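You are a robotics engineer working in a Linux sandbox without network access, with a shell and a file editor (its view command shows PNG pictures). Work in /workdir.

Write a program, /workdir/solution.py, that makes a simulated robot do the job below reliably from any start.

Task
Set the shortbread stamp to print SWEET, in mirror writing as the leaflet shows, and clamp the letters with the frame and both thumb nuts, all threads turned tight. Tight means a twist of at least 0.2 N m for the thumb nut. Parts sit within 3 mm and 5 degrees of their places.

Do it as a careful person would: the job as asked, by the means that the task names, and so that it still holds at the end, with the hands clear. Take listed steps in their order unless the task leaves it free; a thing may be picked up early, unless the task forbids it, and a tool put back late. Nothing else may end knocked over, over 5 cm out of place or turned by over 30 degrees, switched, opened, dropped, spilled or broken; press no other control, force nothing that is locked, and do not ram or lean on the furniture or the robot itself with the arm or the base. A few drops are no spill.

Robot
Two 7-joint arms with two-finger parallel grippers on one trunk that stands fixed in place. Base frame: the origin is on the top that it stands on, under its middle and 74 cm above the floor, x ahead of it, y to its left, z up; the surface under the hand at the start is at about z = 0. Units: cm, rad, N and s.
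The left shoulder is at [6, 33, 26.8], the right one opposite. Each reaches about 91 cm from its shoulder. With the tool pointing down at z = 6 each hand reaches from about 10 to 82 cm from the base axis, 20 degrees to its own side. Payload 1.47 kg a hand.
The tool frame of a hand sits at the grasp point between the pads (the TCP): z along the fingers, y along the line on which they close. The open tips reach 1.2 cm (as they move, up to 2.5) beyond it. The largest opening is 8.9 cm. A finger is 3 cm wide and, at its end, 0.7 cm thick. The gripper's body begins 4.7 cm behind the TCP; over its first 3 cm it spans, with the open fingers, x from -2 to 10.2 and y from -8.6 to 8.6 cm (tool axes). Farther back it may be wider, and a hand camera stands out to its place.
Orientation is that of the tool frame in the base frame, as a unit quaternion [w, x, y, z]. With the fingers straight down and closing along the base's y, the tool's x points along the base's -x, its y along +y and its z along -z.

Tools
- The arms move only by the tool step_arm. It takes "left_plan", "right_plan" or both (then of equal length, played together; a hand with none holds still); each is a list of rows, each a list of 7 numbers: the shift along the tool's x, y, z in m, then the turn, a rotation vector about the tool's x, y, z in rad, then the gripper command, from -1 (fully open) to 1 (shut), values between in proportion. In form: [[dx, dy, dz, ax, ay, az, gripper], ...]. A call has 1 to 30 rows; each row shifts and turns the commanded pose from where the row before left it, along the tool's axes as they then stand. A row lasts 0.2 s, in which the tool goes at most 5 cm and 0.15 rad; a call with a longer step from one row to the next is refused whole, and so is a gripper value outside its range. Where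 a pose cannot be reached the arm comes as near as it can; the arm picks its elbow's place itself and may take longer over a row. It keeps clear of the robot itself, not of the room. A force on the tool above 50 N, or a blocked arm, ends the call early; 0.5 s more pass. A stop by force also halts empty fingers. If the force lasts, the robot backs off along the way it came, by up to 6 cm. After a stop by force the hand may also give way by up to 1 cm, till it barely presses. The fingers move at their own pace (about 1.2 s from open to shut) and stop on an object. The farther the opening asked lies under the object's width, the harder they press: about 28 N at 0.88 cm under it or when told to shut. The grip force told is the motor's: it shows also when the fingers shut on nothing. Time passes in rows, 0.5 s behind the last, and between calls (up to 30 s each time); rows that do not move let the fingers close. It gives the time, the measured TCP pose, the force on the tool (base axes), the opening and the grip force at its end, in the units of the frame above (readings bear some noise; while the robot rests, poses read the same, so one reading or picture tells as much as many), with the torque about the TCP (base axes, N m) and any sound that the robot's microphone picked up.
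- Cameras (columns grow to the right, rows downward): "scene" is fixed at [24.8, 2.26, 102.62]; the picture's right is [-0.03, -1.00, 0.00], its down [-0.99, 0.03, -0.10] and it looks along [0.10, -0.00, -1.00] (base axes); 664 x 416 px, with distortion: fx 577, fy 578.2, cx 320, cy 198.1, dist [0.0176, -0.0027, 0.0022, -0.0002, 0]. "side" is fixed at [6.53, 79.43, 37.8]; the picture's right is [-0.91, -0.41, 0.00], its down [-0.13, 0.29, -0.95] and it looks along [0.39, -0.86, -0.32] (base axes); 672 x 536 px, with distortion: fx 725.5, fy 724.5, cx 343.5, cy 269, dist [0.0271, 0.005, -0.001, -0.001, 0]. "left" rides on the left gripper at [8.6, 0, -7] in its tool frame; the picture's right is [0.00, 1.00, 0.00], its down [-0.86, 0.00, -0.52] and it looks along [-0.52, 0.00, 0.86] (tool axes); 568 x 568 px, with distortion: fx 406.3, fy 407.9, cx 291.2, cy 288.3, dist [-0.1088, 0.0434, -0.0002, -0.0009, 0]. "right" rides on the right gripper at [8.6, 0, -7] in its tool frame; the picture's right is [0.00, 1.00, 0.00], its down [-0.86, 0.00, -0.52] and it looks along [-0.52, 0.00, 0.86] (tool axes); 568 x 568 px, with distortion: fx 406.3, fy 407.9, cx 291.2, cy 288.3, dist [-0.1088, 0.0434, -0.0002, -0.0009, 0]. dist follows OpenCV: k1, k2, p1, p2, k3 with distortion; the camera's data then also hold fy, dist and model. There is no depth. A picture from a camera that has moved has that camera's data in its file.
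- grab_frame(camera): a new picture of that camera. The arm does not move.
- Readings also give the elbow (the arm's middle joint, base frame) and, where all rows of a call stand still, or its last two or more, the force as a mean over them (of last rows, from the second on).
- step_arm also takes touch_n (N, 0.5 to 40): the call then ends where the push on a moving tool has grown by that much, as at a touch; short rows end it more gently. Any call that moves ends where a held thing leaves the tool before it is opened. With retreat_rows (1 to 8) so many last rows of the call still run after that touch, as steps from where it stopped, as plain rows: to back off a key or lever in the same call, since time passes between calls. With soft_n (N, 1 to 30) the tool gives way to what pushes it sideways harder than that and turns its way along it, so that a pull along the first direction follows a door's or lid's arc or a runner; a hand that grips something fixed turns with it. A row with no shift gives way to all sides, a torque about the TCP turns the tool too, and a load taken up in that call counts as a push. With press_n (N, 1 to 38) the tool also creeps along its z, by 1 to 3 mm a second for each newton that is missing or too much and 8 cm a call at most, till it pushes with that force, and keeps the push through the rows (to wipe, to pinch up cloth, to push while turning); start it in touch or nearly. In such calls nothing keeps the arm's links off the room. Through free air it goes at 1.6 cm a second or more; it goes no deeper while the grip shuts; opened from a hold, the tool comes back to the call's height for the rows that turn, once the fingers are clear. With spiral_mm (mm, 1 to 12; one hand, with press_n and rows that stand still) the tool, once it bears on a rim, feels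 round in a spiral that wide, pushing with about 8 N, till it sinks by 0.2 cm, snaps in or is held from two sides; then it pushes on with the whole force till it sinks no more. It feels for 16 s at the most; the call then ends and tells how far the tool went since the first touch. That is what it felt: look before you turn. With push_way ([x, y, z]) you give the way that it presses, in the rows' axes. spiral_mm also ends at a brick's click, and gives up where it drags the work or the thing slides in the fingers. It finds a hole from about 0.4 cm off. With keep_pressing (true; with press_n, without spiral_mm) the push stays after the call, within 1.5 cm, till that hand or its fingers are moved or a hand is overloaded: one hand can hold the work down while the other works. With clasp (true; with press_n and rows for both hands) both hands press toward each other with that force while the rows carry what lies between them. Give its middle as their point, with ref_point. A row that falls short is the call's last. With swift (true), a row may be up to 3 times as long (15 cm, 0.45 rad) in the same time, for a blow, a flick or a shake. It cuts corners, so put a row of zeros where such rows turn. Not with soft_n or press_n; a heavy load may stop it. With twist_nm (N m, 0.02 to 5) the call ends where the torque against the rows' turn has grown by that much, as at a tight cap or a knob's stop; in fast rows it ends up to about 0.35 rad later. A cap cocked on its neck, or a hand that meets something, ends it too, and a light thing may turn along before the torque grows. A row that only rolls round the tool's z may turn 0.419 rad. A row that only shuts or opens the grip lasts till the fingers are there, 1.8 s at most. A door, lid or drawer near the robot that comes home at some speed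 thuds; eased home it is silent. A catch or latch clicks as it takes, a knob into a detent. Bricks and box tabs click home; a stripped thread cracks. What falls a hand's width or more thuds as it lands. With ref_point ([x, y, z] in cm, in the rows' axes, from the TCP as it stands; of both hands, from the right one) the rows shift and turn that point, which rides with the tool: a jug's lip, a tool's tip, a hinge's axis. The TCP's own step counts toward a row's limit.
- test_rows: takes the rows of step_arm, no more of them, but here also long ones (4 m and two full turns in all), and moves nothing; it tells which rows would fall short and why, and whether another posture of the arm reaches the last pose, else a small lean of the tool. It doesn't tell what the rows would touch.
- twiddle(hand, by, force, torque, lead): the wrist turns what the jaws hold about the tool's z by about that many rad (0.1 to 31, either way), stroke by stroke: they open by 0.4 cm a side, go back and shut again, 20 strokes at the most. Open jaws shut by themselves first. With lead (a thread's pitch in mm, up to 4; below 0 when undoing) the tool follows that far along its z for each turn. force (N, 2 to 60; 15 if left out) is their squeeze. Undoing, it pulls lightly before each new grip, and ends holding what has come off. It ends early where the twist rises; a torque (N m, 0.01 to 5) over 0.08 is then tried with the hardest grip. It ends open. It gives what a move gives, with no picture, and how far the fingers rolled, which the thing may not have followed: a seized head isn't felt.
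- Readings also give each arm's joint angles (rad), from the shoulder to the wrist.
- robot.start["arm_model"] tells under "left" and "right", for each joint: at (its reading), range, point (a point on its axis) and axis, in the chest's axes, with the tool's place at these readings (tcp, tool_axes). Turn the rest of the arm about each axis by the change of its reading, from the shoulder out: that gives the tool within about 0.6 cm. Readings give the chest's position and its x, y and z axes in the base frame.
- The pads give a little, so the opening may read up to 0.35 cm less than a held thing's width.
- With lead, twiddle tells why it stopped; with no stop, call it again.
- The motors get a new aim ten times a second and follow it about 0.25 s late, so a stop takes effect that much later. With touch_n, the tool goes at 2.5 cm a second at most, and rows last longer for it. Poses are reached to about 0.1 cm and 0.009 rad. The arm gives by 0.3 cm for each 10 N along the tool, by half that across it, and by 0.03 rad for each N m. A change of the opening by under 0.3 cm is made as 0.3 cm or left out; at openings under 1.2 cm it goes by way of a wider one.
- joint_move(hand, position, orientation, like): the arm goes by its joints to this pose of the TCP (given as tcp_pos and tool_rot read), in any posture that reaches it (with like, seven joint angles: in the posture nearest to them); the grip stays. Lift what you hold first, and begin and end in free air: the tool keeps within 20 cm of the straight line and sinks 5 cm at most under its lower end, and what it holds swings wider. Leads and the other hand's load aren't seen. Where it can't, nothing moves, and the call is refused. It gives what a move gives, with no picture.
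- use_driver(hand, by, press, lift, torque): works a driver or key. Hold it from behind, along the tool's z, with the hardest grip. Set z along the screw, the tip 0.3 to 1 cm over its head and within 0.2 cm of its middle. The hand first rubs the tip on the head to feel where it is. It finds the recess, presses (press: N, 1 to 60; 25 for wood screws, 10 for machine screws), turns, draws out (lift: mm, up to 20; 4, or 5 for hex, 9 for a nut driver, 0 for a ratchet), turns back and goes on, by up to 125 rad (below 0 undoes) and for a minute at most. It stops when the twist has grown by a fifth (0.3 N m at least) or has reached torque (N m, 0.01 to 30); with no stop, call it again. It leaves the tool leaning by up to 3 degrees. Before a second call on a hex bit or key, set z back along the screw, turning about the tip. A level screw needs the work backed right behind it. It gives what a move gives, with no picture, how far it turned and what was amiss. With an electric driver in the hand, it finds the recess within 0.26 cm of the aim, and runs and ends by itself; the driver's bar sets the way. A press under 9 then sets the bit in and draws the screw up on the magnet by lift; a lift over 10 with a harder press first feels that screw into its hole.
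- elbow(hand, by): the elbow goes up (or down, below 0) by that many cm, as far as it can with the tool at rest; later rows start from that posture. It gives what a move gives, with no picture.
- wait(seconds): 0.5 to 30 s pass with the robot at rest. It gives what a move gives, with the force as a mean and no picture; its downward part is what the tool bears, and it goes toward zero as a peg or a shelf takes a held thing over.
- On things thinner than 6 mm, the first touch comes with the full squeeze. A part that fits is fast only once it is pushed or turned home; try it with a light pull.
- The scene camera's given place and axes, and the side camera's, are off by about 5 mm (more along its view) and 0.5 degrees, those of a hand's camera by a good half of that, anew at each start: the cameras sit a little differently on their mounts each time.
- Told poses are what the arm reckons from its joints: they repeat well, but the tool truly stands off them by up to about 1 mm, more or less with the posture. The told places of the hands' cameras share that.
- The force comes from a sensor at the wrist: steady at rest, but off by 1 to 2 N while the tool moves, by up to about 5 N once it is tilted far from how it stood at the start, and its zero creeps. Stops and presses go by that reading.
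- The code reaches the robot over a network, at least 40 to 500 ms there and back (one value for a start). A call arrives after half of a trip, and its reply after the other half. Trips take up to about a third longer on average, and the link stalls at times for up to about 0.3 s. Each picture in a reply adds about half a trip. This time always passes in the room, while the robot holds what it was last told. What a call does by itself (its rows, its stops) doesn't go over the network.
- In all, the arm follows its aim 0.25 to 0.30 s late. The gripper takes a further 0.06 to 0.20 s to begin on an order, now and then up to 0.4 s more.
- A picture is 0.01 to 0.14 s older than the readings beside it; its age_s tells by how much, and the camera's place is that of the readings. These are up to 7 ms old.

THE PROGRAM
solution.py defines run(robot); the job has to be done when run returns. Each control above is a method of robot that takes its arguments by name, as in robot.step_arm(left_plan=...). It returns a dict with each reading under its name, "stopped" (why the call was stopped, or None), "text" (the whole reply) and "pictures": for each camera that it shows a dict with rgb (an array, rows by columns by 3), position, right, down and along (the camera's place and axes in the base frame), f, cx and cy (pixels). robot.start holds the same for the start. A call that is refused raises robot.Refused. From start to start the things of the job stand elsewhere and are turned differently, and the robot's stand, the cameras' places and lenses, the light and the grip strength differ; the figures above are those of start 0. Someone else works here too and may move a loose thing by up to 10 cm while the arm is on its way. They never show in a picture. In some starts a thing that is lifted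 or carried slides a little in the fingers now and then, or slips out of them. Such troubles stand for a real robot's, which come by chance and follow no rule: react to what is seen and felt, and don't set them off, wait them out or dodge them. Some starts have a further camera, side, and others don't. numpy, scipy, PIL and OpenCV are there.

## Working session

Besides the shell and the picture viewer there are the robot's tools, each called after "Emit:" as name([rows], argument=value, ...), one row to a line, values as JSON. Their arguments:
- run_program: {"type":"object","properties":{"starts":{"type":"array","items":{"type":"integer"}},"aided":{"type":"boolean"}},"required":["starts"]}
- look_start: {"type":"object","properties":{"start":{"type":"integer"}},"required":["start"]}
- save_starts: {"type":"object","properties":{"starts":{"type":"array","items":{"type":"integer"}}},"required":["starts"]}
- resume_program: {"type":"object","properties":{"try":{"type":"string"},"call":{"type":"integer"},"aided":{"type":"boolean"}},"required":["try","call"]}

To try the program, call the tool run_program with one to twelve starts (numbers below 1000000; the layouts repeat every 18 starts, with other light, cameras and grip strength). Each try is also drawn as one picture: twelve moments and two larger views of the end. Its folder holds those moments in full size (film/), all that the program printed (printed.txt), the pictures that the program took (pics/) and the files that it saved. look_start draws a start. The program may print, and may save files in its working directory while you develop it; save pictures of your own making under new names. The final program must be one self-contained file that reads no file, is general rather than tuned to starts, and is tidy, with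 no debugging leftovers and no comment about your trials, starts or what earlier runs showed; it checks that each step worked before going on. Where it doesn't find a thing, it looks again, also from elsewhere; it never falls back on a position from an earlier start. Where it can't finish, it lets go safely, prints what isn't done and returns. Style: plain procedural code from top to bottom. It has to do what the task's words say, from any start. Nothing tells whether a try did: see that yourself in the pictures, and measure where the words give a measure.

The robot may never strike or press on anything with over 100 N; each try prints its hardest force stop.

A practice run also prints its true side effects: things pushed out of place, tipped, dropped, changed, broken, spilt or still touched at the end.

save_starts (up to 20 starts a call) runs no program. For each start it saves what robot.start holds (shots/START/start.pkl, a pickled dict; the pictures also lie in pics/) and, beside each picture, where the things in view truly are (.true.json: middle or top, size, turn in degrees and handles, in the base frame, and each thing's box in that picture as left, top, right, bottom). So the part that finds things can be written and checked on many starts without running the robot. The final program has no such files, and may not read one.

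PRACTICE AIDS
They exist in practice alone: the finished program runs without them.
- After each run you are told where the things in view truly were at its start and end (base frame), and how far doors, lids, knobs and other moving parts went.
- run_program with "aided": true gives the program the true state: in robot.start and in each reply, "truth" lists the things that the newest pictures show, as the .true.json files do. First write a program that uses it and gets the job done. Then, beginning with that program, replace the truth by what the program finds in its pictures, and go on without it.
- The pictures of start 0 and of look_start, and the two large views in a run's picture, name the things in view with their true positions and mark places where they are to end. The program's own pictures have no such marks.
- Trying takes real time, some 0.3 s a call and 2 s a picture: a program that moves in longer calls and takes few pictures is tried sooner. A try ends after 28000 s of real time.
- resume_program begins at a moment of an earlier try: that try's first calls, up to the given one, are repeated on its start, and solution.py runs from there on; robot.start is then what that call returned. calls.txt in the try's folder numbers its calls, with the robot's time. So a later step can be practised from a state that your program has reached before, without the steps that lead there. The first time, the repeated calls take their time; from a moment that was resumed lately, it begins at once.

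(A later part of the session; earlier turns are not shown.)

```bash
cd /workdir && cat src/p4_finding.py
```

```text
# ------------------------------------------------------------------- finding

MAP_STEP = 0.25
MAP = np.stack(np.meshgrid(np.arange(0, 85, MAP_STEP), np.arange(-85, 85, MAP_STEP)), axis=-1)


def edge_map(views, images, z):
    """The direction of edges at height z as seen from above, as doubled angles."""
    total, count = np.zeros(MAP.shape, np.float32), np.full(MAP.shape[:2], 0.01, np.float32)
    for view, image in zip(views, images):
        pixels = project(view, np.dstack([MAP, np.full(count.shape, z)]))
        seen = cv2.erode(read(view["free"], pixels), np.ones((5, 5)))
        flat = np.atleast_3d(read(cv2.GaussianBlur(image, (0, 0), 0.8), pixels))
        dy, dx = np.gradient(flat, axis=(0, 1))
        doubled = np.dstack([(dy * dy - dx * dx).sum(axis=2), -2 * (dx * dy).sum(axis=2)])
        total += doubled * (seen / (length(doubled) + 0.015))[..., None]
        count += seen
    return total / count[..., None]


def likely_places(field, edges, z, count):
    """The level poses at which these edges match an edge map best."""
    middle = int(length(edges[:, :2]).max() / MAP_STEP) + 4
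    field = np.pad(field, ((middle, middle), (middle, middle), (0, 0)))
    matches = []
    for yaw in np.arange(-np.pi, 0, 2 / middle):
        turned = turn(z=yaw)
        columns, rows = np.int32(np.round(carry(turned, edges[:, :3])[:, :2] / MAP_STEP)).T + middle
        x, y, _ = carry(turned, edges[:, 3:6]).T
        pattern = np.zeros((2 * middle + 1, 2 * middle + 1, 2), np.float32)
        pattern[rows, columns] = np.c_[x * x - y * y, 2 * x * y]
        match = cv2.matchTemplate(field, cv2.GaussianBlur(pattern, (0, 0), 0.8), cv2.TM_CCORR)
        _, best, _, (column, row) = cv2.minMaxLoc(match)
        matches.append((best, shift(*MAP[row, column], z) @ turned))
    places = []
    for _, pose in sorted(matches, key=lambda match: -match[0]):
        if len(places) < count and all(length((pose - other)[:2, 3]) > 0.6 for other in places):
            places.append(pose)
    return places


def find_board(views):
    """Find the teal board; the leaflet stands at its far edge."""
    field = edge_map(views, [view["masks"]["teal"] for view in views], BOARD_TOP)
    pose = likely_places(field, EDGES["board"], BOARD_TOP, 1)[0]
    inside = carry(pose, rim(32, 7, 0, 1.0)[:, :3])
    teal = np.max([read(view["masks"]["teal"], project(view, inside)) for view in views], axis=0)
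    if teal.mean() < 0.5:
        raise Setback("the work board is not to be seen")
    NOW["board"] = fit_edges(views, EDGES["board"], (), pose,
                             (0.5, 0.5, 1e-3, 1e-5, 1e-5, 0.02), (6, 4, 4))[0]


def without_leaflet(view):
    """The same view, but for the leaflet's drawings of all the parts."""
    return dict(view, free=view["free"] * (1 - covered(view, NOW["board"] @ DRAWINGS, 0)))


def seated():
    return [thing for thing in NOW["things"] if "seat" in thing]


def shape_of(kind):
    """Edges and boxes of a thing; the block's include those of all that is seated on it."""
    parts = seated() if kind == "block" else []
    edges, boxes = EDGES[kind], BOXES[kind]
    for part in parts:
        if part["kind"] == "frame":
            edges = np.vstack([edges[edges[:, 2] > 0], moved_edges(part["seat"], EDGES["frame"])])
        elif part["kind"] in STROKES:
            in_pocket = (np.abs(edges[:, :2] - part["seat"][:2, 3]) < (0.9, 1.3)).all(axis=1)
            edges = np.vstack([edges[~in_pocket], moved_edges(part["seat"], rim(0.78, 0.88, BODY_TOP, 0.4))])
        boxes = np.vstack([boxes, solid_boxes(dict(part, pose=part["seat"]))])
    return edges, boxes


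def set_pose(thing, pose):
    """Note a thing's pose; what is seated on the block goes along with it."""
    thing["pose"] = pose
    if thing["kind"] == "block":
        for part in seated():
            part["pose"] = pose @ part["seat"]


def fit_plate(views, kind, pose, blockers=()):
    """Fit the block or the frame, which may lie aslant, from a rough pose."""
    edges, boxes = shape_of(kind)
    fits = [fit_edges(views, edges, boxes, pose @ turn(x, y), (0.5, 0.5, 0.5, 0.1, 0.1, 0.1),
                      (7, 5, 4, 3, 3, 2, 2), blockers)
            for x, y in ((0, 0), (0.3, 0), (-0.3, 0), (0, 0.15), (0, -0.15))]
    return max(fits, key=lambda fit: fit[2] * (1.03 if fit is fits[0] else 1))


def find_plate(views, kind):
    """Search the views for the block or the frame. Gives its pose, or None."""
    views = [without_leaflet(view) for view in views]
    images = [np.log(view["rgb"] + 15) for view in views]
    edges = shape_of(kind)[0]
    best, most = None, 0.5 * len(edges)
    for z in (3.2, 2.4) if kind == "block" else (2.5, 1.0, 4.5):
        for pose in likely_places(edge_map(views, images, z), edges, z, 3):
            points = carry(pose, edges[:, :3])
            view = max(views, key=lambda view: read(view["free"], project(view, points)).mean()
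                       - 0.01 * length((view["pose"] - pose)[:3, 3]))
            pose, _, good = fit_plate([view], kind, pose)
            if good > most and colour_share(view, kind, pose) > 0.5:
                best, most = pose, good
        if most > 0.75 * len(edges):
            break
    return best


def colour_share(view, kind, pose):
    """How much of a plate's top shows its own colour: the frame is grey, the bare block wooden."""
    framed = kind == "frame" or any(part["kind"] == "frame" for part in seated())
    pixels = project(view, carry(pose, rim(9.0, 1.75, 0, 0.5)[:, :3]))
    grey, wood = (read(view["masks"][name], pixels) for name in ("grey", "wood"))
    own, rival = (grey, wood) if framed else (wood, grey)
    free = read(view["free"], pixels)
    return (((own > 0.3) & (own > rival - 0.3)) * free).sum() / (free.sum() + 1)


def floor_under(points):
    """The height of the table or the board under each point."""
    on_board = (np.abs(carry(inverse(NOW["board"]), points)[..., :2]) < (33, 8)).all(axis=-1)
    return on_board * BOARD_TOP


def floors_near(*points):
    """The heights of what a small thing near one of these points may rest on."""
    floors = set()
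    for point in points:
        sunken = [block["pose"][2, 3] - POCKET_DEPTH for block in things_of("block")
                  if over(block, point, -1.0)]
        floors.update(sunken or floor_under(point + ring(1.5, 0, 8)[:, :3]))
        floors.update(plate["pose"][2, 3] for plate in things_of("block") + things_of("frame")
                      if over(plate, point, 1.0))
    return sorted(floors)


def nearest(things, point):
    return min(things, key=lambda thing: length(thing["pose"][:3, 3] - point))


def clashes(thing):
    """Whether a tile or nut would be where another one is known to be."""
    return any(length((other["pose"] - thing["pose"])[:3, 3]) < 1.2
               for other in NOW["things"] if other["kind"] in COLOUR)


def small_things():
    return [thing for thing in NOW["things"] if thing["kind"] in COLOUR and "seat" not in thing]


def in_plain_view(view, point, but=None):
    """Whether a small thing at this point would be seen whole."""
    points = point + ring(1.9, 0, 12)[:, :3] @ view["pose"][:3, :3].T
    if read(view["free"], project(view, points)).min() < 0.99:
        return False
    return not any(hidden(solid_boxes(other), view["pose"][:3, 3], point[None] + (0, 0, 0.6))[0]
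                   for other in all_but(but) + in_hands())


def still_there(view, thing):
    """Whether a view shows the thing's colour at its place."""
    patch = cut_out(view, COLOUR[thing["kind"]], thing["pose"][:3, 3], ())
    body = draw(patch, thing["kind"], thing["pose"])[..., :3].sum(axis=2) * patch["counts"]
    return (body * patch["mask"]).sum() >= 0.4 * body.sum()


def unexplained(view, known):
    """Colour and middle pixel of the patches that no known thing accounts for, largest first."""
    scale = view["focal"][0] / view["pose"][2, 3]
    open_to = view["free"]
    for thing in known:
        if thing["kind"] in COLOUR:
            open_to = open_to * (1 - covered(view, solid_boxes(thing), int(0.25 * scale)))
    patches = []
    for colour in sorted(set(COLOUR.values())):
        mask = cv2.morphologyEx(np.uint8(view["masks"][colour] * open_to > 0.6), cv2.MORPH_CLOSE,
                                np.ones((int(0.3 * scale) + 1,) * 2))
        _, _, stats, middles = cv2.connectedComponentsWithStats(mask)
        patches += [(area, colour, tuple(middle)) for area, middle
                    in zip(stats[1:, cv2.CC_STAT_AREA] / scale ** 2, middles[1:]) if 1.3 < area < 30]
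    return [patch[1:] for patch in sorted(patches, reverse=True)[:15]]


def in_hands():
    return [dict(held, pose=tool_pose(hand) @ held["pose"])
            for hand, held in NOW["held"].items() if held]


def notice(view):
    """Forget the tiles and nuts that have gone from a view and take note of new ones."""
    view = without_leaflet(view)
    for thing in small_things():
        if in_plain_view(view, thing["pose"][:3, 3], thing) and not still_there(view, thing):
            NOW["things"] = all_but(thing)
    held = in_hands()
    for colour, pixel in unexplained(view, NOW["things"] + held):
        floors = floors_near(at_height(view, pixel, 2.0))
        point = at_height(view, pixel, floors[-1] + 1.0)
        if point[0] > 10 and in_plain_view(view, point):
            thing = identify([view], colour, point, floors, NOW["things"] + held)
            if doubt(thing) < 0.5 and not clashes(thing):
                NOW["things"].append(thing)


def hands_for(point):
    """Both hands, the nearer one first."""
    return sorted(HANDS, key=lambda hand: length((shoulder(hand) - point)[:2]))


def look_at(point, distance, sides=(0,)):
    """Views from above a point, one for each sideways shift; none if no hand gets there."""
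    swivel = 0.5 * np.sin(2.4 * NOW["setbacks"])
    for pitch, hand, yaw in itertools.product((0.4, 0.0), hands_for(point), (0, 0.8, -0.8, 1.6, -1.6)):
        tools = [hand_down(*point, yaw + swivel, pitch)
                 @ shift(0.39 * distance - 8.6, side, 7 - 0.92 * distance) for side in sides]
        if all(feasible(hand, tool) and finger_space(tool, WIDEST) > 0.7 for tool in tools):
            park(OTHER[hand])
            grip(hand, WIDEST)
            views = []
            for tool in tools:
                travel(hand, tool)
                views.append(look(hand))
            return views
    return []


def survey():
    """Look over the top and find the board and all the loose parts afresh."""
    rows = (41, 20, 62) if NOW["look wide"] else (41,)
    aside = 8 * np.sin(1.7 * NOW["setbacks"])
    views = [view for y in (46, 23, 0, -23, -46) for x in rows
             for view in look_at(np.array([x, y + aside, 0]), 40)]
    if not views:
        raise Setback("no hand gets over the top")
    if not NOW["board found"]:
        find_board(views)
        NOW["board found"] = True
    pose = find_plate(views, "block")
    NOW["things"] = things_of("block") + seated() if seated() else []
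    if pose is not None:
        if not seated():
            NOW["things"] = [{"kind": "block"}]
        set_pose(NOW["things"][0], max((pose, pose @ turn(z=np.pi)),
                                       key=lambda twin: letters_seen(views, twin)))
    if not things_of("frame"):
        pose = find_plate(views, "frame")
        NOW["things"] += [] if pose is None else [{"kind": "frame", "pose": pose}]
    for view in views:
        notice(view)


def letters_seen(views, pose):
    """How much of the seated tiles' colours shows where they would be with the block at a pose."""
    return sum(read(view["masks"][COLOUR[part["kind"]]],
                    project(view, carry(pose @ part["seat"], rim(0.6, 0.7, 0.9, 0.3)[:, :3]))).sum()
               for view in views for part in seated() if part["kind"] in STROKES)


def come_to_rest(kind, pose):
    """The pose of resting on the table or the board that a measured pose comes close to, if any."""
    for rest in RESTS if kind in STROKES else RESTS[:1]:
        between = pose @ inverse(rest)
        level = resting(kind, shift(*pose[:2, 3]) @ turn(z=heading(between)) @ rest)
        if lean(between) < 0.17 and abs(level[2, 3] - pose[2, 3]) < 0.4:
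            return level
    return None


def resting(kind, pose):
    """The same pose, set down on the table or the board."""
    rounding = 0.04 if kind in STROKES else 0.0
    return shift(z=floor_under(pose[:3, 3]) + rounding - underside(kind, pose)) @ pose


def in_front_of(thing):
    """The boxes of all that may hide a thing, drawn a little large."""
    others = all_but(thing, *(seated() if thing["kind"] == "block" else ())) + in_hands()
    return [part @ np.diag([1.1, 1.1, 1.1, 1] if other["kind"] in COLOUR else np.ones(4))
            for other in others for part in solid_boxes(other)]


def track(views, plate):
    """Follow a small move of the block or the frame over its support. Tells whether it is seen."""
    edges, boxes = shape_of(plate["kind"])
    starts = [(0, 0)] + list(itertools.product((-0.8, -0.4, 0, 0.4, 0.8), repeat=2))
    fits = [fit_edges(views, edges, boxes, plate["pose"] @ shift(*start), (0.3, 0.3, 0.02, 1e-4, 1e-4, 0.04),
                      (10, 6, 4, 2, 2) if index else (5, 3, 2, 2), in_front_of(plate))
            for index, start in enumerate(starts)]
    pose, share, good = max(fits, key=lambda fit: fit[1] * fit[2] * (1.1 if fit is fits[0] else 1))
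    if share < 0.5 or good < 25:
        return False
    set_pose(plate, pose)
    return True


def inspect_plate(plate):
    """Look closely, from two sides, at the block or the frame."""
    views = look_at(plate["pose"][:3, 3], 27, (-5, 5))
    if views:
        pose, share, good = fit_plate(views, plate["kind"], plate["pose"], in_front_of(plate))
        if share > 0.5 and good > 120:
            set_pose(plate, pose)
            return views
    raise Setback(f"the {plate['kind']} is not where it was")


def make_out(views, colour, pixel, earlier):
    """The tile or nut that the first of some close views shows at a pixel."""
    floors = floors_near(at_height(views[0], pixel, 1.5), at_height(views[0], pixel, 4.5))
    points = [at_height(views[0], pixel, floor + 1.0) for floor in floors]
    point = max(points, key=lambda point: sum(
        read(view["masks"][colour], project(view, point + ring(0.9, 0, 12)[:, :3])).sum() for view in views))
    hints = [thing for thing in earlier if length((thing["pose"][:3, 3] - point)[:2]) < 1.3]
    thing = identify(views, colour, point, floors, NOW["things"], hints)
    if thing["kind"] == "nut":
        slack, level = (0.2, 0.2, 0.2, 0.15, 0.15, 1e-5), shift(*thing["pose"][:3, 3])
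        finer, share, _ = max((fit_edges(views, EDGES["nut"], BOXES["nut"], pose, slack, (6, 4, 3, 2, 2))
                               for pose in (thing["pose"], level)), key=lambda fit: fit[2])
        thing["pose"] = finer if share > 0.5 and lean(thing["pose"]) < 0.9 else thing["pose"]
    level = come_to_rest(thing["kind"], thing["pose"])
    thing["level"] = level is not None
    if thing["level"]:
        patches = [cut_out(view, colour, level[:3, 3], NOW["things"]) for view in views]
        thing["pose"] = fit_colour(patches, thing["kind"], level, ON_THE_LEVEL)
    if thing["kind"] == "nut":
        thing["pose"] = thing["pose"] @ turn(z=heading(NOW["board"]) - heading(thing["pose"]))
    return thing


def inspect(point):
    """Look closely, from two sides, around a point. Notes the tiles and nuts there afresh and gives them."""
    views = [without_leaflet(view) for view in look_at(point, 19, (-6, 6))]
    for block in things_of("block"):
        if views and over(block, point, 1.0) and not track(views, block):
            raise Setback("the block is not where it was")
    earlier = [thing for thing in small_things() if length((thing["pose"][:3, 3] - point)[:2]) < 5.5]
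    NOW["things"] = all_but(*earlier)
    earlier += [{"kind": kind, "pose": block["pose"] @ seat @ shift(z=0.5)}
                for block in things_of("block") for kind, seat in STEPS if kind == "nut"]
    found = []
    for order in (views, views[::-1]) if views else ():
        for colour, pixel in unexplained(order[0], NOW["things"]):
            near = length((at_height(order[0], pixel, point[2]) - point)[:2]) < 7
            if near and not any(covered(order[0], solid_boxes(thing), 0)[int(pixel[1]), int(pixel[0])]
                                for thing in found if COLOUR[thing["kind"]] == colour):
                thing = make_out(order, colour, pixel, earlier)
                if doubt(thing) < 0.5 and not clashes(thing):
                    found.append(thing)
                    NOW["things"].append(thing)
    for view in views:
        notice(view)
    return found


def find(kind, near):
    """The loose part of a kind that lies nearest to a point, after a close look at it."""
    for _ in range(5):
        loose = [thing for thing in things_of(kind) if "seat" not in thing]
        alike = [thing for thing in small_things()
                 if COLOUR[thing["kind"]] == COLOUR.get(kind) and "level" not in thing]
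        if not loose + alike:
            break
        thing = nearest(loose or alike, near)
        if kind not in COLOUR:
            inspect_plate(thing)
            return thing
        found = [one for one in inspect(thing["pose"][:3, 3]) if one["kind"] == kind]
        if found:
            return nearest(found, near)
    NOW["look wide"] = True
    raise Setback(f"no {name_of(kind)} is to be seen")
```

```bash
cd /workdir && cat src/p5_handling.py
```

```text
# ------------------------------------------------------ taking and putting down
# A grasp is a dict: the thing's kind, its pose in the tool frame and its width.

OPENING = 1.0   # how much wider than a thing the fingers open
SQUEEZE = 1.0   # how much narrower they are told to shut
HOVER = 3.5     # the height of the last look before going down
NUT_WIDTH = 2.55
BODY_WIDTH = 1.8


def straight_grasp(kind, width, x, depth, twist=0.0):
    """From straight above, with the thing's origin at x and the tips that deep under it."""
    pose = shift(x, 0, finger_reach(width) - depth) @ FINGERS_DOWN @ turn(z=twist)
    return {"kind": kind, "pose": pose, "width": width}


def mounting_grasps(kind):
    """The grasps with which a part can be put on the block.

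    A tile is held off the fingers' middle, so that they miss its seated neighbour.
    """
    if kind == "frame":
        return [straight_grasp(kind, 4.4, x, depth) for x in (0, 2, -2, 3, -3) for depth in (0.65, 0.36)]
    if kind == "nut":
        return [straight_grasp(kind, NUT_WIDTH, 0, 0.3)]
    return [straight_grasp(kind, BODY_WIDTH, x, 0.15) for x in (-0.8, 0.8)]


def twins(kind):
    """The turns about its own axis after which a part looks the same."""
    count = {"nut": 12, "S": 2, "frame": 2, "block": 2}.get(kind, 1)
    return [turn(z=angle) for angle in angles(count)]


def best_first(options):
    """Pairs of merit and choice, sorted, less those that are ruled out."""
    return sorted((option for option in options if option[0] > -np.inf), key=lambda option: -option[0])


def tool_for(pose, grasp):
    return pose @ inverse(grasp["pose"])


def room_for(thing, pose, grasp):
    """The open fingers' distance from all else, with the thing at a pose."""
    tool = tool_for(pose, grasp)
    return min(finger_space(raised(tool, up), grasp["width"] + OPENING, [thing]) for up in (0, 1.5))


def reaches(hand, tool):
    return feasible(hand, tool) and feasible(hand, raised(tool, HOVER + 2))


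def letting_go(pose, grasp):
    """The tool pose for letting go of a thing so that it comes to rest at this pose.

    A hand that would have to lean far sets it on its edge, from where it tips into place.
    """
    tool = tool_for(pose, grasp)
    pitch = np.arctan2(tool[2, 0], -tool[2, 2])
    tool = tool @ turn(y=-np.sign(pitch) * np.clip(abs(pitch) - 0.7, 0, 0.3))
    tipped = tool @ grasp["pose"]
    sink = underside(grasp["kind"], tipped) - underside(grasp["kind"], pose)
    return shift(*(pose - tipped)[:2, 3], -sink) @ tool


def drop_of(grasp, rest):
    """How far a thing held so has to fall into a way of resting; infinite if it must not."""
    kind = grasp["kind"]
    tool = letting_go(shift(z=-underside(kind, rest)) @ rest, grasp)
    drop = max(0, 0.15 - corners(tool @ finger_boxes(grasp["width"]))[..., 2].min(),
               0.9 - (carry(tool, HAND_BALLS[:, :3])[:, 2] - HAND_BALLS[:, 3]).min())
    return drop if abs(tool[2, 1]) < 0.3 and drop < (1.5 if kind == "nut" else 0.5) else np.inf


def pinches(kind):
    """The ways to pinch a tile or a nut.

    Each is a turn that sets y from finger to finger, the width, and the face's span along z.
    """
    if kind == "nut":
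        return [(turn(z=angle), NUT_WIDTH, (-0.5, 0.5)) for angle in angles(12)]
    ways = [(np.eye(4), BODY_WIDTH, (-0.5, 1.0)), (turn(z=np.pi / 2), 1.6, (-0.5, 1.0)),
            (np.eye(4), 2.4, (-1.3, -0.7)), (turn(x=np.pi / 2), 2.7, (-0.6, 0.6))]
    return [(across @ turn(z=angle), width, span) for across, width, span in ways for angle in angles(2)]


def slanted_grasps(kind, lying, pinch, pitch):
    """The grasps of a tile or nut with one pinch and one pitch of the hand, each with its merit."""
    across, width, span = pinch
    pose = lying @ across
    half, aside = (0.3, 0.8) if kind == "nut" else (0.7, 1.2)
    face = np.array(list(itertools.product(np.linspace(-half, half, 7), [0], np.linspace(*span, 7))))
    foot = np.array(list(itertools.product(np.linspace(-0.8, 0.8, 9), [0], (FOOT_TOP, -TILE_HALF))))
    middle = shift(*carry(pose, face.mean(axis=0)))
    middle[:3, 1:3] = np.c_[pose[:3, 1], -upward(pose)]
    middle[:3, 0] = np.cross(middle[:3, 1], middle[:3, 2])
    tip, floor, options = finger_reach(width), underside(kind, lying), []
    awkward = 0.2 * abs(pitch) + 0.5 * (kind != "nut" and width > BODY_WIDTH)
    for x, depth in itertools.product(np.linspace(-aside, aside, 13), np.linspace(-0.2, 0.7, 10)):
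        tool = middle @ turn(y=pitch) @ shift(x, 0, depth - tip)
        on_pad, by_pad = (carry(inverse(tool) @ pose, points) for points in (face, foot))
        contact = ((np.abs(on_pad[:, 0]) < 1.5) & (on_pad[:, 2] < tip - 0.1)).mean()
        on_foot = ((np.abs(by_pad[:, 0]) < 1.7) & (by_pad[:, 2] < tip + 0.1)).any()
        lowest = carry(tool, [(-1.6, 0, tip), (1.6, 0, tip)])[:, 2].min()
        if contact > 0.2 and not (on_foot and width == BODY_WIDTH) and lowest > floor + 0.08:
            grasp = {"kind": kind, "pose": inverse(tool) @ lying, "width": width}
            options.append((min(contact, 0.65) - 0.06 * abs(x) - awkward, grasp))
    return options


def any_grasps(thing, pose, rest):
    """From each direction, the best grasp that brings a thing from a pose to a way of resting."""
    kind = thing["kind"]
    if kind in COLOUR:
        groups = [slanted_grasps(kind, pose, pinch, pitch) for pinch in pinches(kind)
                  if abs((pose @ pinch[0])[2, 1]) < 0.5 and abs((rest @ pinch[0])[2, 1]) < 0.3
                  for pitch in (0, 0.4, -0.2, -0.38, -0.55)]
    else:
        width, depths = (5.0, (1.7, 1.1)) if kind == "block" else (4.4, (0.8, 0.36))
        groups = [[(0.3 * depth - 0.08 * abs(x), straight_grasp(kind, width, x, depth, twist))
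                   for x in (0, 1.5, -1.5, 3, -3, 4.5, -4.5) for depth in depths] for twist in (0, np.pi)]
    least = max(0.12 - 0.06 * NOW["failures"], -0.2)
    best = []
    for group in groups:
        group = best_first((merit - 0.4 * drop_of(grasp, rest), grasp) for merit, grasp in group)
        group = group[::1 + len(group) // 15]
        rooms = [room_for(thing, pose, grasp) for _, grasp in group]
        best += best_first((merit + min(room, 0.45) - 0.3 * abs(tool_for(pose, grasp)[2, 1]), grasp)
                           for (merit, grasp), room in zip(group, rooms) if room > least)[:1]
    return [grasp for _, grasp in best_first(best)]


def firm_under(kind, pose):
    """Whether a thing at this pose would lie well on the board or well off it."""
    half = (2.5, 2.5) if kind in COLOUR else (9.0, 1.8)
    return np.ptp(floor_under(carry(pose, rim(*half, 0, 0.8)[:, :3]))) == 0


def free_spots(thing):
    """Level poses on the board and in front of it with room for a thing, the handiest first."""
    kind, rated = thing["kind"], []
    middle = carry(NOW["board"], (0, -3, 0)) * (1, 0.7, 1)
    for x, y in itertools.product(range(-28, 29, 2), (1, -1, -3, -5, -12, -14, -16, -18)):
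        pose = resting(kind, NOW["board"] @ shift(x, y))
        if pose[0, 3] < 25 or not firm_under(kind, pose):
            continue
        boxes = solid_boxes({"kind": kind, "pose": pose})
        room = min(space_between(boxes, all_but(thing)),
                   distances(NOW["board"] @ BOXES["board"][1:], edge_points(boxes)).min() + 1)
        way = length(pose[:3, 3] - middle) + 0.6 * length((pose - thing["pose"])[:3, 3])
        if room > 1.5:
            rated.append((way - 6 * min(room, 4.5), pose))
    spots = []
    for _, pose in sorted(rated, key=lambda option: option[0]):
        if all(length((pose - other)[:2, 3]) > 3 for other in spots):
            spots.append(pose)
    return spots[:20]


def landing(hand, thing, grasp, rest, spots, suits=None):
    """A pose at which a hand can put down what it holds so, in this way of resting; or None."""
    kind, drop = thing["kind"], drop_of(grasp, rest)
    if drop == np.inf:
        return None
    for spot in spots:
        yaws = angles(12 if kind in COLOUR else 2)
        poses = [resting(kind, spot @ turn(z=yaw) @ rest) for yaw in yaws]
        for pose in sorted(poses, key=lambda pose: -tool_for(pose, grasp)[1, 1]):
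            tool = shift(z=drop) @ letting_go(pose, grasp)
            if (reaches(hand, tool) and room_for(thing, tool @ grasp["pose"], grasp) > 0.4
                    and (suits is None or suits(pose))):
                return pose
    return None


def hover_over(hand, thing, grasp):
    park(OTHER[hand])
    grip(hand, grasp["width"] + OPENING)
    travel(hand, raised(tool_for(thing["pose"], grasp), HOVER))


def sight(hand, thing):
    """Take a last look at a thing from just above it and correct its place."""
    view, kind = look(hand), thing["kind"]
    if kind not in COLOUR:
        there = track([view], thing)
    else:
        patch = cut_out(view, COLOUR[kind], thing["pose"][:3, 3], all_but(thing))
        ways = ON_THE_LEVEL[:2] if kind == "nut" else ON_THE_LEVEL
        pose = fit_colour([patch], kind, thing["pose"], ways)
        if lean(pose) < 0.02:
            slack = (0.1, 0.1, 1e-3, 1e-5, 1e-5, 1e-5 if kind == "nut" else 0.03)
            finer, share, _ = fit_edges([view], EDGES[kind], BOXES[kind], pose, slack, (4, 3, 2, 2))
            pose = finer if share > 0.55 else pose
        there = still_there(view, thing) and length((pose - thing["pose"])[:3, 3]) < 0.6
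        thing["pose"] = pose
    if not there:
        raise Setback(f"the {name_of(kind)} has moved")


def reach_round(hand, tool):
    """Lower the open fingers to a pose, feeling for anything in their way."""
    glide(hand, raised(tool, HOVER - 0.7), touch_n=4)
    if not glide(hand, tool, 0.25, touch_n=3) and length((tool_pose(hand) - tool)[:3, 3]) > 0.25:
        raise Setback("the fingers met something on their way down")


def take(hand, thing, grasp):
    hover_over(hand, thing, grasp)
    sight(hand, thing)
    tool = tool_for(thing["pose"], grasp)
    reach_round(hand, tool)
    if abs(grip(hand, grasp["width"] - SQUEEZE) - grasp["width"] + 0.05) > 0.25:
        raise Setback(f"the fingers did not shut on the {name_of(thing['kind'])} as they should")
    x, _, z = offset(tool_pose(hand), tool)[:3]
    NOW["held"][hand] = dict(grasp, pose=shift(x, 0, z) @ grasp["pose"])
    NOW["things"] = all_but(thing)
    glide(hand, raised(NOW["aim"][hand], HOVER), 0.7)


def check_hold(hand, view):
    """See how the held thing sits in the fingers now. Gives how far it has slid and swung."""
    held = NOW["held"][hand]
    kind, tool = held["kind"], view["tool"]
    pivot, own_axes = shift(*held["pose"][:3, 3]), held["pose"][:3, :3] ** 2
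    slack = np.r_[(0.05, 0.02, 0.15) @ own_axes, (0.005, 0.03, 0.008) @ own_axes]
    rated = [(0.4, np.zeros(6))]
    for z, angle in itertools.product(np.linspace(-0.3, 0.75, 8), (-0.16, 0, 0.16)):
        pose = tool @ shift(z=z) @ pivot @ turn(y=angle) @ inverse(pivot) @ held["pose"]
        pose, share, _ = fit_edges([view], EDGES[kind], BOXES[kind], pose,
                                   slack * (1 if kind in STROKES else 2), (6, 4, 3, 2, 2))
        slid = offset(tool @ held["pose"], pose)
        rated.append((share - 0.1 * length(slid[:3]) - 0.8 * length(slid[3:]), slid))
    slid = max(rated, key=lambda option: option[0])[1]
    held["pose"] = held["pose"] @ nudge(slid)
    return length(slid[:3]), length(slid[3:])


def release(hand, pose):
    """Open the fingers, rise clear and note that the thing now lies at this pose."""
    held, NOW["held"][hand] = NOW["held"][hand], None
    NOW["things"].append({"kind": held["kind"], "pose": pose})
    grip(hand, held["width"] + OPENING)
    glide(hand, raised(NOW["aim"][hand], HOVER), 0.7)


def put_down(hand, pose):
    """Set what a hand holds down at a pose, after a look whether the place is still free."""
    held = NOW["held"][hand]
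    planned = letting_go(pose, held)
    travel(hand, shift(z=HOVER + 1.5) @ planned)
    view = look(hand)
    check_hold(hand, view)
    notice(view)
    if space_between(solid_boxes(dict(held, pose=pose)), NOW["things"]) < 0.5:
        raise Setback("the free spot is taken")
    tool = letting_go(pose, held)
    if not feasible(hand, shift(z=0.3) @ tool):
        tool = planned
    clear = max(0.6, 0.5 + floor_under(pose[:3, 3]) - corners(load_boxes(hand, tool))[..., 2].min())
    if not glide(hand, shift(z=clear) @ tool, 0.4, touch_n=3):
        if (tool_pose(hand) - tool)[2, 3] > clear + 0.4:
            raise Setback("something is in the way on the free spot")
    else:
        glide(hand, shift(z=-0.6) @ tool, 0.1, touch_n=2.5)
    release(hand, pose)


def way_to_rest(thing, pose, rest, spots, suits=None):
    """A hand, a grasp and a landing that bring a thing from a pose to a way of resting; or None."""
    grasps = [(hand, grasp) for grasp in any_grasps(thing, pose, rest) for hand in hands_for(pose[:3, 3])
              if reaches(hand, tool_for(pose, grasp))]
    for hand, grasp in grasps[:24]:
        goal = landing(hand, thing, grasp, rest, spots, suits)
        if goal is not None:
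            return hand, grasp, goal
    return None


def relay(thing, suits):
    """Put a thing on a free spot: upright and to suit, else upright, else ready to be stood up."""
    pose, spots, upright = thing["pose"], free_spots(thing), RESTS[0]
    way = way_to_rest(thing, pose, upright, spots, suits) or way_to_rest(thing, pose, upright, spots)
    for rest in RESTS[1:5] if thing["kind"] in COLOUR else ():
        way = way or way_to_rest(thing, pose, rest, spots[:4],
                                 lambda lying: way_to_rest(thing, lying, upright, spots))
    if way is None:
        raise Setback(f"the fingers cannot get at the {name_of(thing['kind'])}")
    hand, grasp, goal = way
    take(hand, thing, grasp)
    put_down(hand, goal)


def put_aside(hand):
    """Put what a hand holds on a free spot."""
    thing = in_hands()[0]
    spots = free_spots(thing)[NOW["failures"] // 2:]
    for rest in RESTS:
        pose = landing(hand, thing, NOW["held"][hand], rest, spots)
        if pose is not None:
            put_down(hand, pose)
            return
    raise Setback(f"there is no room to put the {name_of(thing['kind'])} down")
```

```bash
cd /workdir && cat src/p6_job.py; cat dev/dbg.py dev/mk.sh dev/vw.py dev/ed.py dev/tr.sh
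```

```text
# ------------------------------------------------------------------- the job

TIGHTENING_NM = 0.3   # the twist that a nut is turned with
TIGHT_NM = 0.22       # the least twist that it has to bear
NUT_LEAD_IN = 0.38    # how far a nut slips over its stud before the thread takes
NUT_OPENING = NUT_WIDTH + 0.55
WRIST_END = 2.85      # the wrist rolls this far either way


def the_block():
    if not things_of("block"):
        NOW["look wide"] = True
        raise Setback("the block is not to be seen")
    return things_of("block")[0]


def turner(block_pose, seat):
    """The hand on a stud's side of the block."""
    return "left" if (block_pose @ seat - block_pose)[1, 3] > 0 else "right"


def nut_tool(point, yaw=0.0):
    """The tool pose for turning a nut whose middle is at this point."""
    return hand_down(*point, yaw) @ shift(z=0.25 - finger_reach(NUT_WIDTH))


def wrist_angle(hand, joints):
    """The angle of the last joint, counted the way that a nut is tightened."""
    model = NOW["arms"][hand]
    return joints[6] * np.sign(np.dot(model["axis"][6], model["tool_axes"][2]))


def wound_back(hand, pose, grasp):
    """The turn of a nut's pose at which the wrist has the longest way to go."""
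    rated = []
    for twin in twins("nut"):
        joints = posture(hand, tool_for(pose @ twin, grasp))
        angle = np.pi if joints is None else wrist_angle(hand, joints)
        rated.append((-angle if angle > -WRIST_END else -np.pi, twin))
    return best_first(rated)[0][1]


def roll_left(hand):
    """How far the wrist can still roll the way that a nut is tightened."""
    return WRIST_END - wrist_angle(hand, reading(hand, "joint angles"))


def holding_tool(block, pose, seat):
    """Where the other hand can hold the block, leaning away from a stud; or None."""
    far_end = pose @ turn(z=0 if seat[0, 3] > 0 else np.pi)
    mounted = [block] + seated() + [part for kind in (*WORD, "frame") for part in things_of(kind)]
    for depth, x, pitch in itertools.product((1.0, 0.35), (7.8, 9.0, 6.8), (-0.5, -0.35)):
        tool = far_end @ hand_down(-x, 0, -depth, 0, pitch) @ shift(z=-finger_reach(5.0))
        if (finger_space(tool, 5.0 + OPENING, mounted) > 0.15
                and reaches(OTHER[turner(pose, seat)], tool)):
            return tool
    return None


def workable(block, pose):
    """Whether every step can be done with the block at this pose."""
    if pose[1, 0] > 0:
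        pose = pose @ turn(z=np.pi)
    if lean(pose) > 0.025 or pose[1, 0] > -0.85 or not firm_under("block", pose):
        return False
    for kind, seat in STEPS:
        if kind != "nut":
            tool = tool_for(pose @ seat, mounting_grasps(kind)[0])
            if not any(feasible(hand, tool) for hand in HANDS):
                return False
        elif holding_tool(block, pose, seat) is None or not all(
                feasible(turner(pose, seat), nut_tool((pose @ seat)[:3, 3], yaw)) for yaw in angles(8)):
            return False
    return True


def lay_block():
    """See to it that the block lies flat where both hands can work on it."""
    for _ in range(4):
        block = the_block()
        views = inspect_plate(block)
        for part in seated():
            if part["kind"] in COLOUR and not any(still_there(view, part) for view in views):
                NOW["things"] = all_but(part)
                raise Setback(f"the {name_of(part['kind'])} has left the block")
        if workable(block, block["pose"]):
            yaw = heading(block["pose"])
            if not seated():
                yaw = yaw % np.pi - np.pi
            set_pose(block, resting("block", shift(*block["pose"][:3, 3]) @ turn(z=yaw)))
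            return
        relay(block, lambda pose: workable(block, pose))
    raise Setback("the block does not come to lie as it should")


def direct_way(thing, pose, seat):
    """A hand, a grasp and a twin of the pose with which a part goes straight to its seat; or None."""
    kind, block = thing["kind"], the_block()
    hands = [turner(block["pose"], seat)] if kind == "nut" else hands_for(pose[:3, 3])
    for hand, grasp in itertools.product(hands, mounting_grasps(kind)):
        place = block["pose"] @ seat
        there = tool_for(place @ wound_back(hand, place, grasp) if kind == "nut" else place, grasp)
        room = min(room_for(thing, place, grasp), finger_space(there, grasp["width"], [thing]))
        if not reaches(hand, there) or (kind in STROKES and room < 0.1):
            continue
        rated = []
        for twin in twins(kind):
            tool, room = tool_for(pose @ twin, grasp), room_for(thing, pose @ twin, grasp)
            if room > 0.2 and reaches(hand, tool):
                roll = abs(posture(hand, tool)[6] - posture(hand, there)[6])
                rated.append((0.05 * roll - min(room, 0.8), pose @ twin))
        if rated:
            return hand, grasp, min(rated, key=lambda option: option[0])[1]
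    return None


def line_up(hand, seat, rise):
    """Bring the held part near its seat and see both in one picture.

    rise is the height over the seat at which it may first touch. Gives the tool pose
    that seats it.
    """
    block, held = the_block(), NOW["held"][hand]
    # The frame would hide the block, so it waits on the robot's side of it.
    aside = -5.0 * np.sign(block["pose"][0, 1]) if held["kind"] == "frame" else 0.0
    wait = 2.2 if held["kind"] in STROKES else 1.5
    travel(hand, tool_for(block["pose"] @ shift(0, aside, rise + wait) @ seat, held))
    view = look(hand)
    slid, swung = check_hold(hand, view)
    if not track([view], block):
        raise Setback("the block is not where it was")
    tool = tool_for(block["pose"] @ seat, held)
    if slid > 0.7 or swung > 0.2:
        raise Setback(f"the {name_of(held['kind'])} has slid in the fingers")
    if held["kind"] in STROKES and finger_space(tool, held["width"]) < 0.05:
        raise Setback("something is in the way on the block")
    glide(hand, shift(z=rise + wait) @ tool, 1.0)
    return tool


def feel_in(hand, tool, rise, play_cm):
    """Lower a part to its seat; where it meets a rim, feel for the opening. Tells whether it is in."""
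    if glide(hand, shift(z=rise + 0.4) @ tool, 0.3, touch_n=2.5):
        glide(hand, shift(z=-0.5) @ tool, 0.1, touch_n=2)
    for search in ({}, {"spiral_mm": 3}, {"spiral_mm": 5}, {"spiral_mm": 5}):
        height = (tool_pose(hand) - tool)[2, 3]
        if height < play_cm or height > rise + 0.8:
            break
        play(hand, [np.zeros(6)] * (1 if search else 14), press_n=7, push_way=(-tool[2, :3]).tolist(),
             **search)
    miss = (tool_pose(hand) - tool)[:3, 3]
    return -0.45 < miss[2] < play_cm and length(miss[:2]) < 1.2


def insert(hand, seat):
    """Put the held part on the block; a nut gets its first half turn."""
    held, block = NOW["held"][hand], the_block()
    if held["kind"] == "nut":
        seat = shift(seat[0, 3], 0, STUD_HEIGHT - NUT_LEAD_IN + NUT_HALF)
        seat = seat @ wound_back(hand, block["pose"] @ seat, held)
        rise, play_cm = NUT_LEAD_IN, 0.2
    else:
        rise, play_cm = (POCKET_DEPTH, 0.45) if held["kind"] in STROKES else (2.0, 0.6)
    tool = line_up(hand, seat, rise)
    if not feel_in(hand, tool, rise, play_cm):
        raise Setback(f"the {name_of(held['kind'])} did not find its seat")
    if held["kind"] == "nut":
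        down = -held["pose"][:3, 2]
        play(hand, [np.r_[0, 0, 0, 0.14 * down]] * int(np.clip(roll_left(hand) / 0.14, 1, 26)),
             press_n=4, push_way=down.tolist(), ref_point=held["pose"][:3, 3].tolist())
    # Feeling for the seat may have drawn the block along.
    drawn = (tool_pose(hand) @ held["pose"] - block["pose"] @ seat)[:2, 3]
    if length(drawn) > 0.15:
        set_pose(block, shift(*drawn) @ block["pose"])
    release(hand, block["pose"] @ seat)


def roll(hand, by, stride, **options):
    """Roll the tool about its axis, stride rad a row. Tells whether it went all the way."""
    goal, count = NOW["aim"][hand] @ turn(z=by), int(abs(by) / stride) + 1
    there = play(hand, [np.array([0, 0, 0, 0, 0, by / count])] * count, **options)
    settle()
    NOW["aim"][hand] = goal if there else tool_pose(hand)
    return there


def bears_twist(hand, free):
    """Turn on in small steps. Tells whether the wrist, at rest, feels the twist of a tight nut."""
    for _ in range(30):
        glide(hand, NOW["aim"][hand] @ turn(z=0.025))
        if reading(hand, "ft_torque")[2] - free > TIGHT_NM:
            return True
    return False


def screw_down(hand, lowest):
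    """Turn the nut between the fingers, stroke by stroke. Tells whether it has come tight.

    The tool follows it down, but not below the given height.
    """
    height, snug = NOW["aim"][hand][2, 3], False
    for _ in range(12):
        roll(hand, roll_left(hand) - 2 * WRIST_END, 0.4)
        glide(hand, shift(z=height - NOW["aim"][hand][2, 3]) @ NOW["aim"][hand])
        free = reading(hand, "ft_torque")[2]
        if abs(grip(hand, NUT_WIDTH - SQUEEZE) - NUT_WIDTH) > 0.3:
            raise Setback("the fingers did not shut on the nut as they should")
        if snug:
            roll(hand, 1.5, 0.06, twist_nm=TIGHTENING_NM)
            if bears_twist(hand, free):
                return True
        snug = not roll(hand, roll_left(hand), 0.25, twist_nm=0.1)
        height = max(lowest, height - THREAD_PITCH * (2 * WRIST_END - roll_left(hand)) / (2 * np.pi))
        grip(hand, NUT_OPENING)
    return False


def tighten(nut, seat):
    """Screw a nut on its stud down while the other hand holds the block. Tells whether it is tight."""
    block = the_block()
    hand = turner(block["pose"], seat)
    helper, holding = OTHER[hand], holding_tool(block, block["pose"], seat)
    if holding is None:
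        raise Setback("there is no room to hold the block")
    home = (block["pose"] @ seat)[:3, 3]
    nut["pose"] = shift(*home[:2], np.clip(nut["pose"][2, 3], home[2], home[2] + 0.65))
    park(helper)
    grip(hand, NUT_OPENING)
    travel(hand, raised(nut_tool(nut["pose"][:3, 3]), HOVER))
    grip(helper, 5.0 + OPENING)
    travel(helper, raised(holding, HOVER))
    reach_round(helper, holding)
    if abs(grip(helper, 5.0 - SQUEEZE) - 5.0) > 0.35:
        raise Setback("the fingers did not shut on the block as they should")
    sight(hand, nut)
    reach_round(hand, nut_tool(nut["pose"][:3, 3]))
    tight = screw_down(hand, nut_tool(home)[2, 3] + 0.05)
    nut["pose"] = shift(*home)
    for each, gap in ((hand, NUT_OPENING), (helper, 5.0 + OPENING)):
        grip(each, gap)
        glide(each, raised(NOW["aim"][each], HOVER), 0.7)
    park(helper)
    return tight


def mount(kind, seat):
    """Do one step of the leaflet, until a close look shows the part in its seat."""
    tight = False
    for _ in range(7):
        thing = find(kind, (the_block()["pose"] @ seat)[:3, 3])
        place = the_block()["pose"] @ seat
        miss = min((offset(place, thing["pose"] @ twin) for twin in twins(kind)),
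                   key=lambda miss: abs(miss[5]))
        if kind == "nut" and length(miss[:2]) < 0.6 and length(miss[3:5]) < 0.4:
            if not tight or miss[2] > 0.25:
                tight = tighten(thing, seat)
                continue
        elif length(miss[:2]) > 0.3 or abs(miss[2]) > 0.42 or length(miss[3:]) > (0.03 if kind == "frame" else 0.15):
            upright = lean(thing["pose"]) < 0.03 and thing.get("level", True)
            way = direct_way(thing, thing["pose"], seat) if upright else None
            if way is None:
                relay(thing, lambda pose: direct_way(thing, pose, seat) is not None)
            else:
                hand, grasp, thing["pose"] = way
                take(hand, thing, grasp)
                insert(hand, seat)
            continue
        thing.update(pose=place, seat=seat)
        return
    raise Setback(f"the {name_of(kind)} does not go into its seat")


def steps_left():
    return [(kind, seat) for kind, seat in STEPS
            if not any(np.array_equal(part["seat"], seat) for part in seated())]


def clear_hands():
    """Free both hands: open and lift the empty ones, and put aside what the others hold."""
    for hand in HANDS:
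        if corners(load_boxes(hand, NOW["aim"][hand]))[..., 2].min() < 6:
            if not NOW["held"][hand]:
                grip(hand, min(WIDEST, max(NOW["gap"][hand], float(reading(hand, "finger_gap")) + 0.6)))
            glide(hand, raised(NOW["aim"][hand], HOVER + 1), 0.7)
    for hand in sorted(HANDS, key=lambda hand: NOW["held"][hand] is not None):
        if NOW["held"][hand]:
            put_aside(hand)
        park(hand)


def let_go():
    """As a last resort, lower what is held until it bears on something and leave it there."""
    for hand in HANDS:
        if NOW["held"][hand]:
            NOW["held"][hand] = None
            glide(hand, shift(z=2 - NOW["aim"][hand][2, 3]) @ NOW["aim"][hand], 0.3, touch_n=3)
            grip(hand, float(reading(hand, "finger_gap")) + OPENING)
            glide(hand, raised(NOW["aim"][hand], 10))


def note_progress():
    """Forget the troubles of the step that has now worked."""
    NOW.update({"failures": 0, "look wide": False, "barred": {hand: [] for hand in HANDS}})


def begin(robot):
    """Take in what the start tells about the arms and their cameras."""
    start = robot.start
    chest = shift(*start["chest position"])
    chest[:3, :3] = np.transpose(start["chest axes"])
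    NOW.update({"robot": robot, "reply": start, "arms": start["arm_model"], "chest": chest,
                "things": [], "held": dict.fromkeys(HANDS), "gap": dict.fromkeys(HANDS, WIDEST),
                "aim": {}, "told mount": {}, "mount": {}, "mount fit": dict.fromkeys(HANDS, 0.6),
                "cast": {}, "setbacks": 0,
                # Until it is found, the board is thought of as far out of the way.
                "board": shift(300) @ turn(z=-np.pi / 2), "board found": False})
    note_progress()
    for hand in HANDS:
        picture = start["pictures"][hand]
        NOW["aim"][hand] = tool_pose(hand)
        NOW["mount"][hand] = NOW["told mount"][hand] = inverse(tool_pose(hand)) @ told_pose(picture)
        NOW["cast"][hand] = colour_cast(picture)
        refine_mount(hand, picture)


def run(robot):
    begin(robot)
    # "failures" counts the setbacks since the last step that worked.
    while steps_left() and NOW["failures"] < 8 and NOW["setbacks"] < 30:
        try:
            clear_hands()
            survey()
            lay_block()
            for kind, seat in steps_left():
                mount(kind, seat)
                note_progress()
        except (Setback, robot.Refused) as trouble:
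            print(f"Looking again: {trouble}.")
            NOW["failures"] += 1
            NOW["setbacks"] += 1
    try:
        clear_hands()
    except (Setback, robot.Refused):
        let_go()
    if steps_left():
        print("Not done: " + ", ".join(name_of(kind) for kind, _ in steps_left()) + ".")
    else:
        print("The stamp is set to print SWEET; the frame is on and both nuts are tight.")


# ---- development only
import pickle, time
np.set_printoptions(suppress=True, precision=2, linewidth=200)
LOG = []
OUT = open("trace.txt", "w")
def say(*a): print(NOW["reply"].get("clock"), *a, file=OUT, flush=True)
def D(o): return o * (1, 1, 1, 57.3, 57.3, 57.3)
def P(p): return None if p is None else np.r_[p[:3, 3], np.degrees([heading(p), lean(p)])]
STACK = []
def spy(name, after=None, before=None):
    f = globals()[name]
    def g(*a, **k):
        STACK.append(name); b = before(*a, **k) if before else None
        try: r = f(*a, **k)
        except Setback as e:
            if not getattr(e, "said", 0): say("SETBACK", "/".join(STACK), e); e.said = 1
            raise
        finally: STACK.pop()
        if after: say(name, *after(r, b, *a, **k))
        return r
    globals()[name] = g
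_hand_view = hand_view
def hand_view(hand, picture):
    v = _hand_view(hand, picture)
    LOG.append(dict(hand=hand, picture=picture, reply={k: x for k, x in NOW["reply"].items() if k != "pictures"}, truth=NOW.get("truth"), tag="/".join(STACK),
                    things=[dict(x) for x in NOW["things"]], held={h: x and dict(x) for h, x in NOW["held"].items()}))
    return v
def TH(ts): return "; ".join(f"{t['kind']} {P(t['pose']).round(1)} {t.get('misfit', 0):.2f}" for t in ts).replace("  ", " ").replace("  ", " ")
def IX(): return f"#{len(LOG) - 1}"
spy("survey", lambda r, b: (IX(), TH([t for t in NOW["things"] if "seat" not in t])))
spy("find", lambda r, b, k, n: (IX(), TH([r]), r.get("level"), (r["pose"][:3, 3] - n) if length(r["pose"][:3, 3] - n) < 2 else ""))
spy("inspect_plate", lambda r, b, p: (IX(), p["kind"], P(p["pose"])))
spy("sight", lambda r, b, h, t: (IX(), D(offset(b, t["pose"]))), lambda h, t: t["pose"])
spy("track", lambda r, b, v, t: (IX(), bool(r), round(r, 2), D(offset(b, t["pose"]))), lambda v, t: t["pose"])
spy("check_hold", lambda r, b, h, v: (IX(), D(offset(b, NOW["held"][h]["pose"]))), lambda h, v: NOW["held"][h]["pose"])
spy("take", lambda r, b, h, t, g: (h, t["kind"], "gap", reading(h, "finger_gap"), reading(h, "grasp_force"), g["pose"][:3, 3], "q7", reading(h, "joint angles")[6]))
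spy("put_down", lambda r, b, h, p: (h, P(p)))
spy("feel_in", lambda r, b, h, t, *a: (r, D(offset(t, tool_pose(h)))))
spy("roll", lambda r, b, h, by, *a, **k: (r, round(by, 2), tool_pose(h)[:3, 3], reading(h, "wrist_force"), reading(h, "ft_torque")[2], reading(h, "joint angles")[6], reading(h, "finger_gap"), reading(h, "grasp_force")))
for n in ("relay", "put_aside", "line_up", "insert", "tighten", "inspect", "clear_hands", "lay_block", "reach_round", "park"): spy(n)
TW = []
spy("bears_twist", lambda r, b, h, f: (r, f, *TW), lambda h, f: TW.clear())
T_MAX = 2500
class Enough(Exception): pass
class Spy:
    def __init__(s, r): s.r = r; s.start = r.start; s.Refused = r.Refused
    def __getattr__(s, name):
        def call(**kw):
            if NOW["failures"] >= 5 or NOW["reply"].get("clock", 0) > T_MAX + s.start.get("clock", 0): raise Enough()
            try: out = getattr(s.r, name)(**kw)
            except s.Refused as e:
                say("   REFUSED", name, e); raise
            if STACK[-1:] == ["bears_twist"]: TW.append(out[list(kw)[0][:-4] + "ft_torque"][2])
            if out.get("truth"): NOW["truth"] = out["truth"]
            extra = " | ".join(l for l in out["text"].split("\n") if not l.startswith(("clock", "left_", "right_", "chest", "left joints", "right joints", "taken")))
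            extra = extra.replace("the force on the tool changed by as much as was asked; the commanded pose now lies on the row's line, as far along as the tool got", "touch").replace("; the commanded pose is now the measured one", "")
            if kw.get("press_n") and not kw.get("spiral_mm"): extra += " pressed"
            if extra and not (extra.endswith("touch") and STACK[-1:] in (["feel_in"], ["put_down"])) and not (STACK[-1:] == ["roll"] and "torque grew" in extra): say("   >", STACK[-1:], name, extra[:300])
            return out
        return call
_begin = begin
def begin(robot):
    if not robot.start["clock"]: return _begin(robot)
    NOW.update(pickle.load(open("/workdir/dev/resume.pkl", "rb")), robot=robot, reply=robot.start, failures=0)
    NOW["aim"] = {h: tool_pose(h) for h in HANDS}
    NOW["gap"] = {h: NOW["held"][h]["width"] - 1 if NOW["held"][h] else float(reading(h, "finger_gap")) for h in HANDS}
    if RESUME: exec(RESUME, globals())
RESUME = ""
_run = run
def run(robot):
    t0 = time.time()
    try: _run(Spy(robot))
    except Enough: print("dev: enough")
    finally:
        say("real", round(time.time() - t0), "cpu", round(time.process_time()))
        pickle.dump(dict(log=LOG, now={k: v for k, v in NOW.items() if k not in ("robot", "reply")}), open("log.pkl", "wb"))
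cd /workdir; cat src/p*.py dev/dbg.py > solution.py; python -m py_compile solution.py
from lib import *
def load(run):
    f=sorted(glob.glob(f'/workdir/runs/{run}*/log.pkl'))[0];d=pickle.load(open(f,'rb'));NOW.update(d['now']);return d['log']
def V(l):
    NOW['reply']=l['reply'];return hand_view(l['hand'],l['picture'])
def allthings(l,v):
    return l.get('things',[])+[dict(t,pose=v['tool']@t['pose']) for h,t in l.get('held',{}).items() if t and h==l['hand']]
def edit(p,*pairs):
    p='/workdir/'+p;s=open(p).read()
    for pr in pairs:
        if len(pr)==2:
            assert s.count(pr[0])==1,(p,pr[0],s.count(pr[0])); s=s.replace(*pr)
        else:
            a=s.index(pr[0]);b=s.index(pr[1],a) if pr[1] else len(s); s=s[:a]+pr[2]+s[b:]
    open(p,'w').write(s)
# tr.sh run from to
awk -v a=${2:-0} -v b=${3:-99999} '$1>=a && $1<=b' /workdir/runs/$1/trace.txt | sed 's/  */ /g; s/\[ /[/g; s/ \]/]/g; s/-0\. /0 /g; s/ 0\. / 0 /g' | cut -c1-${W:-170}
```

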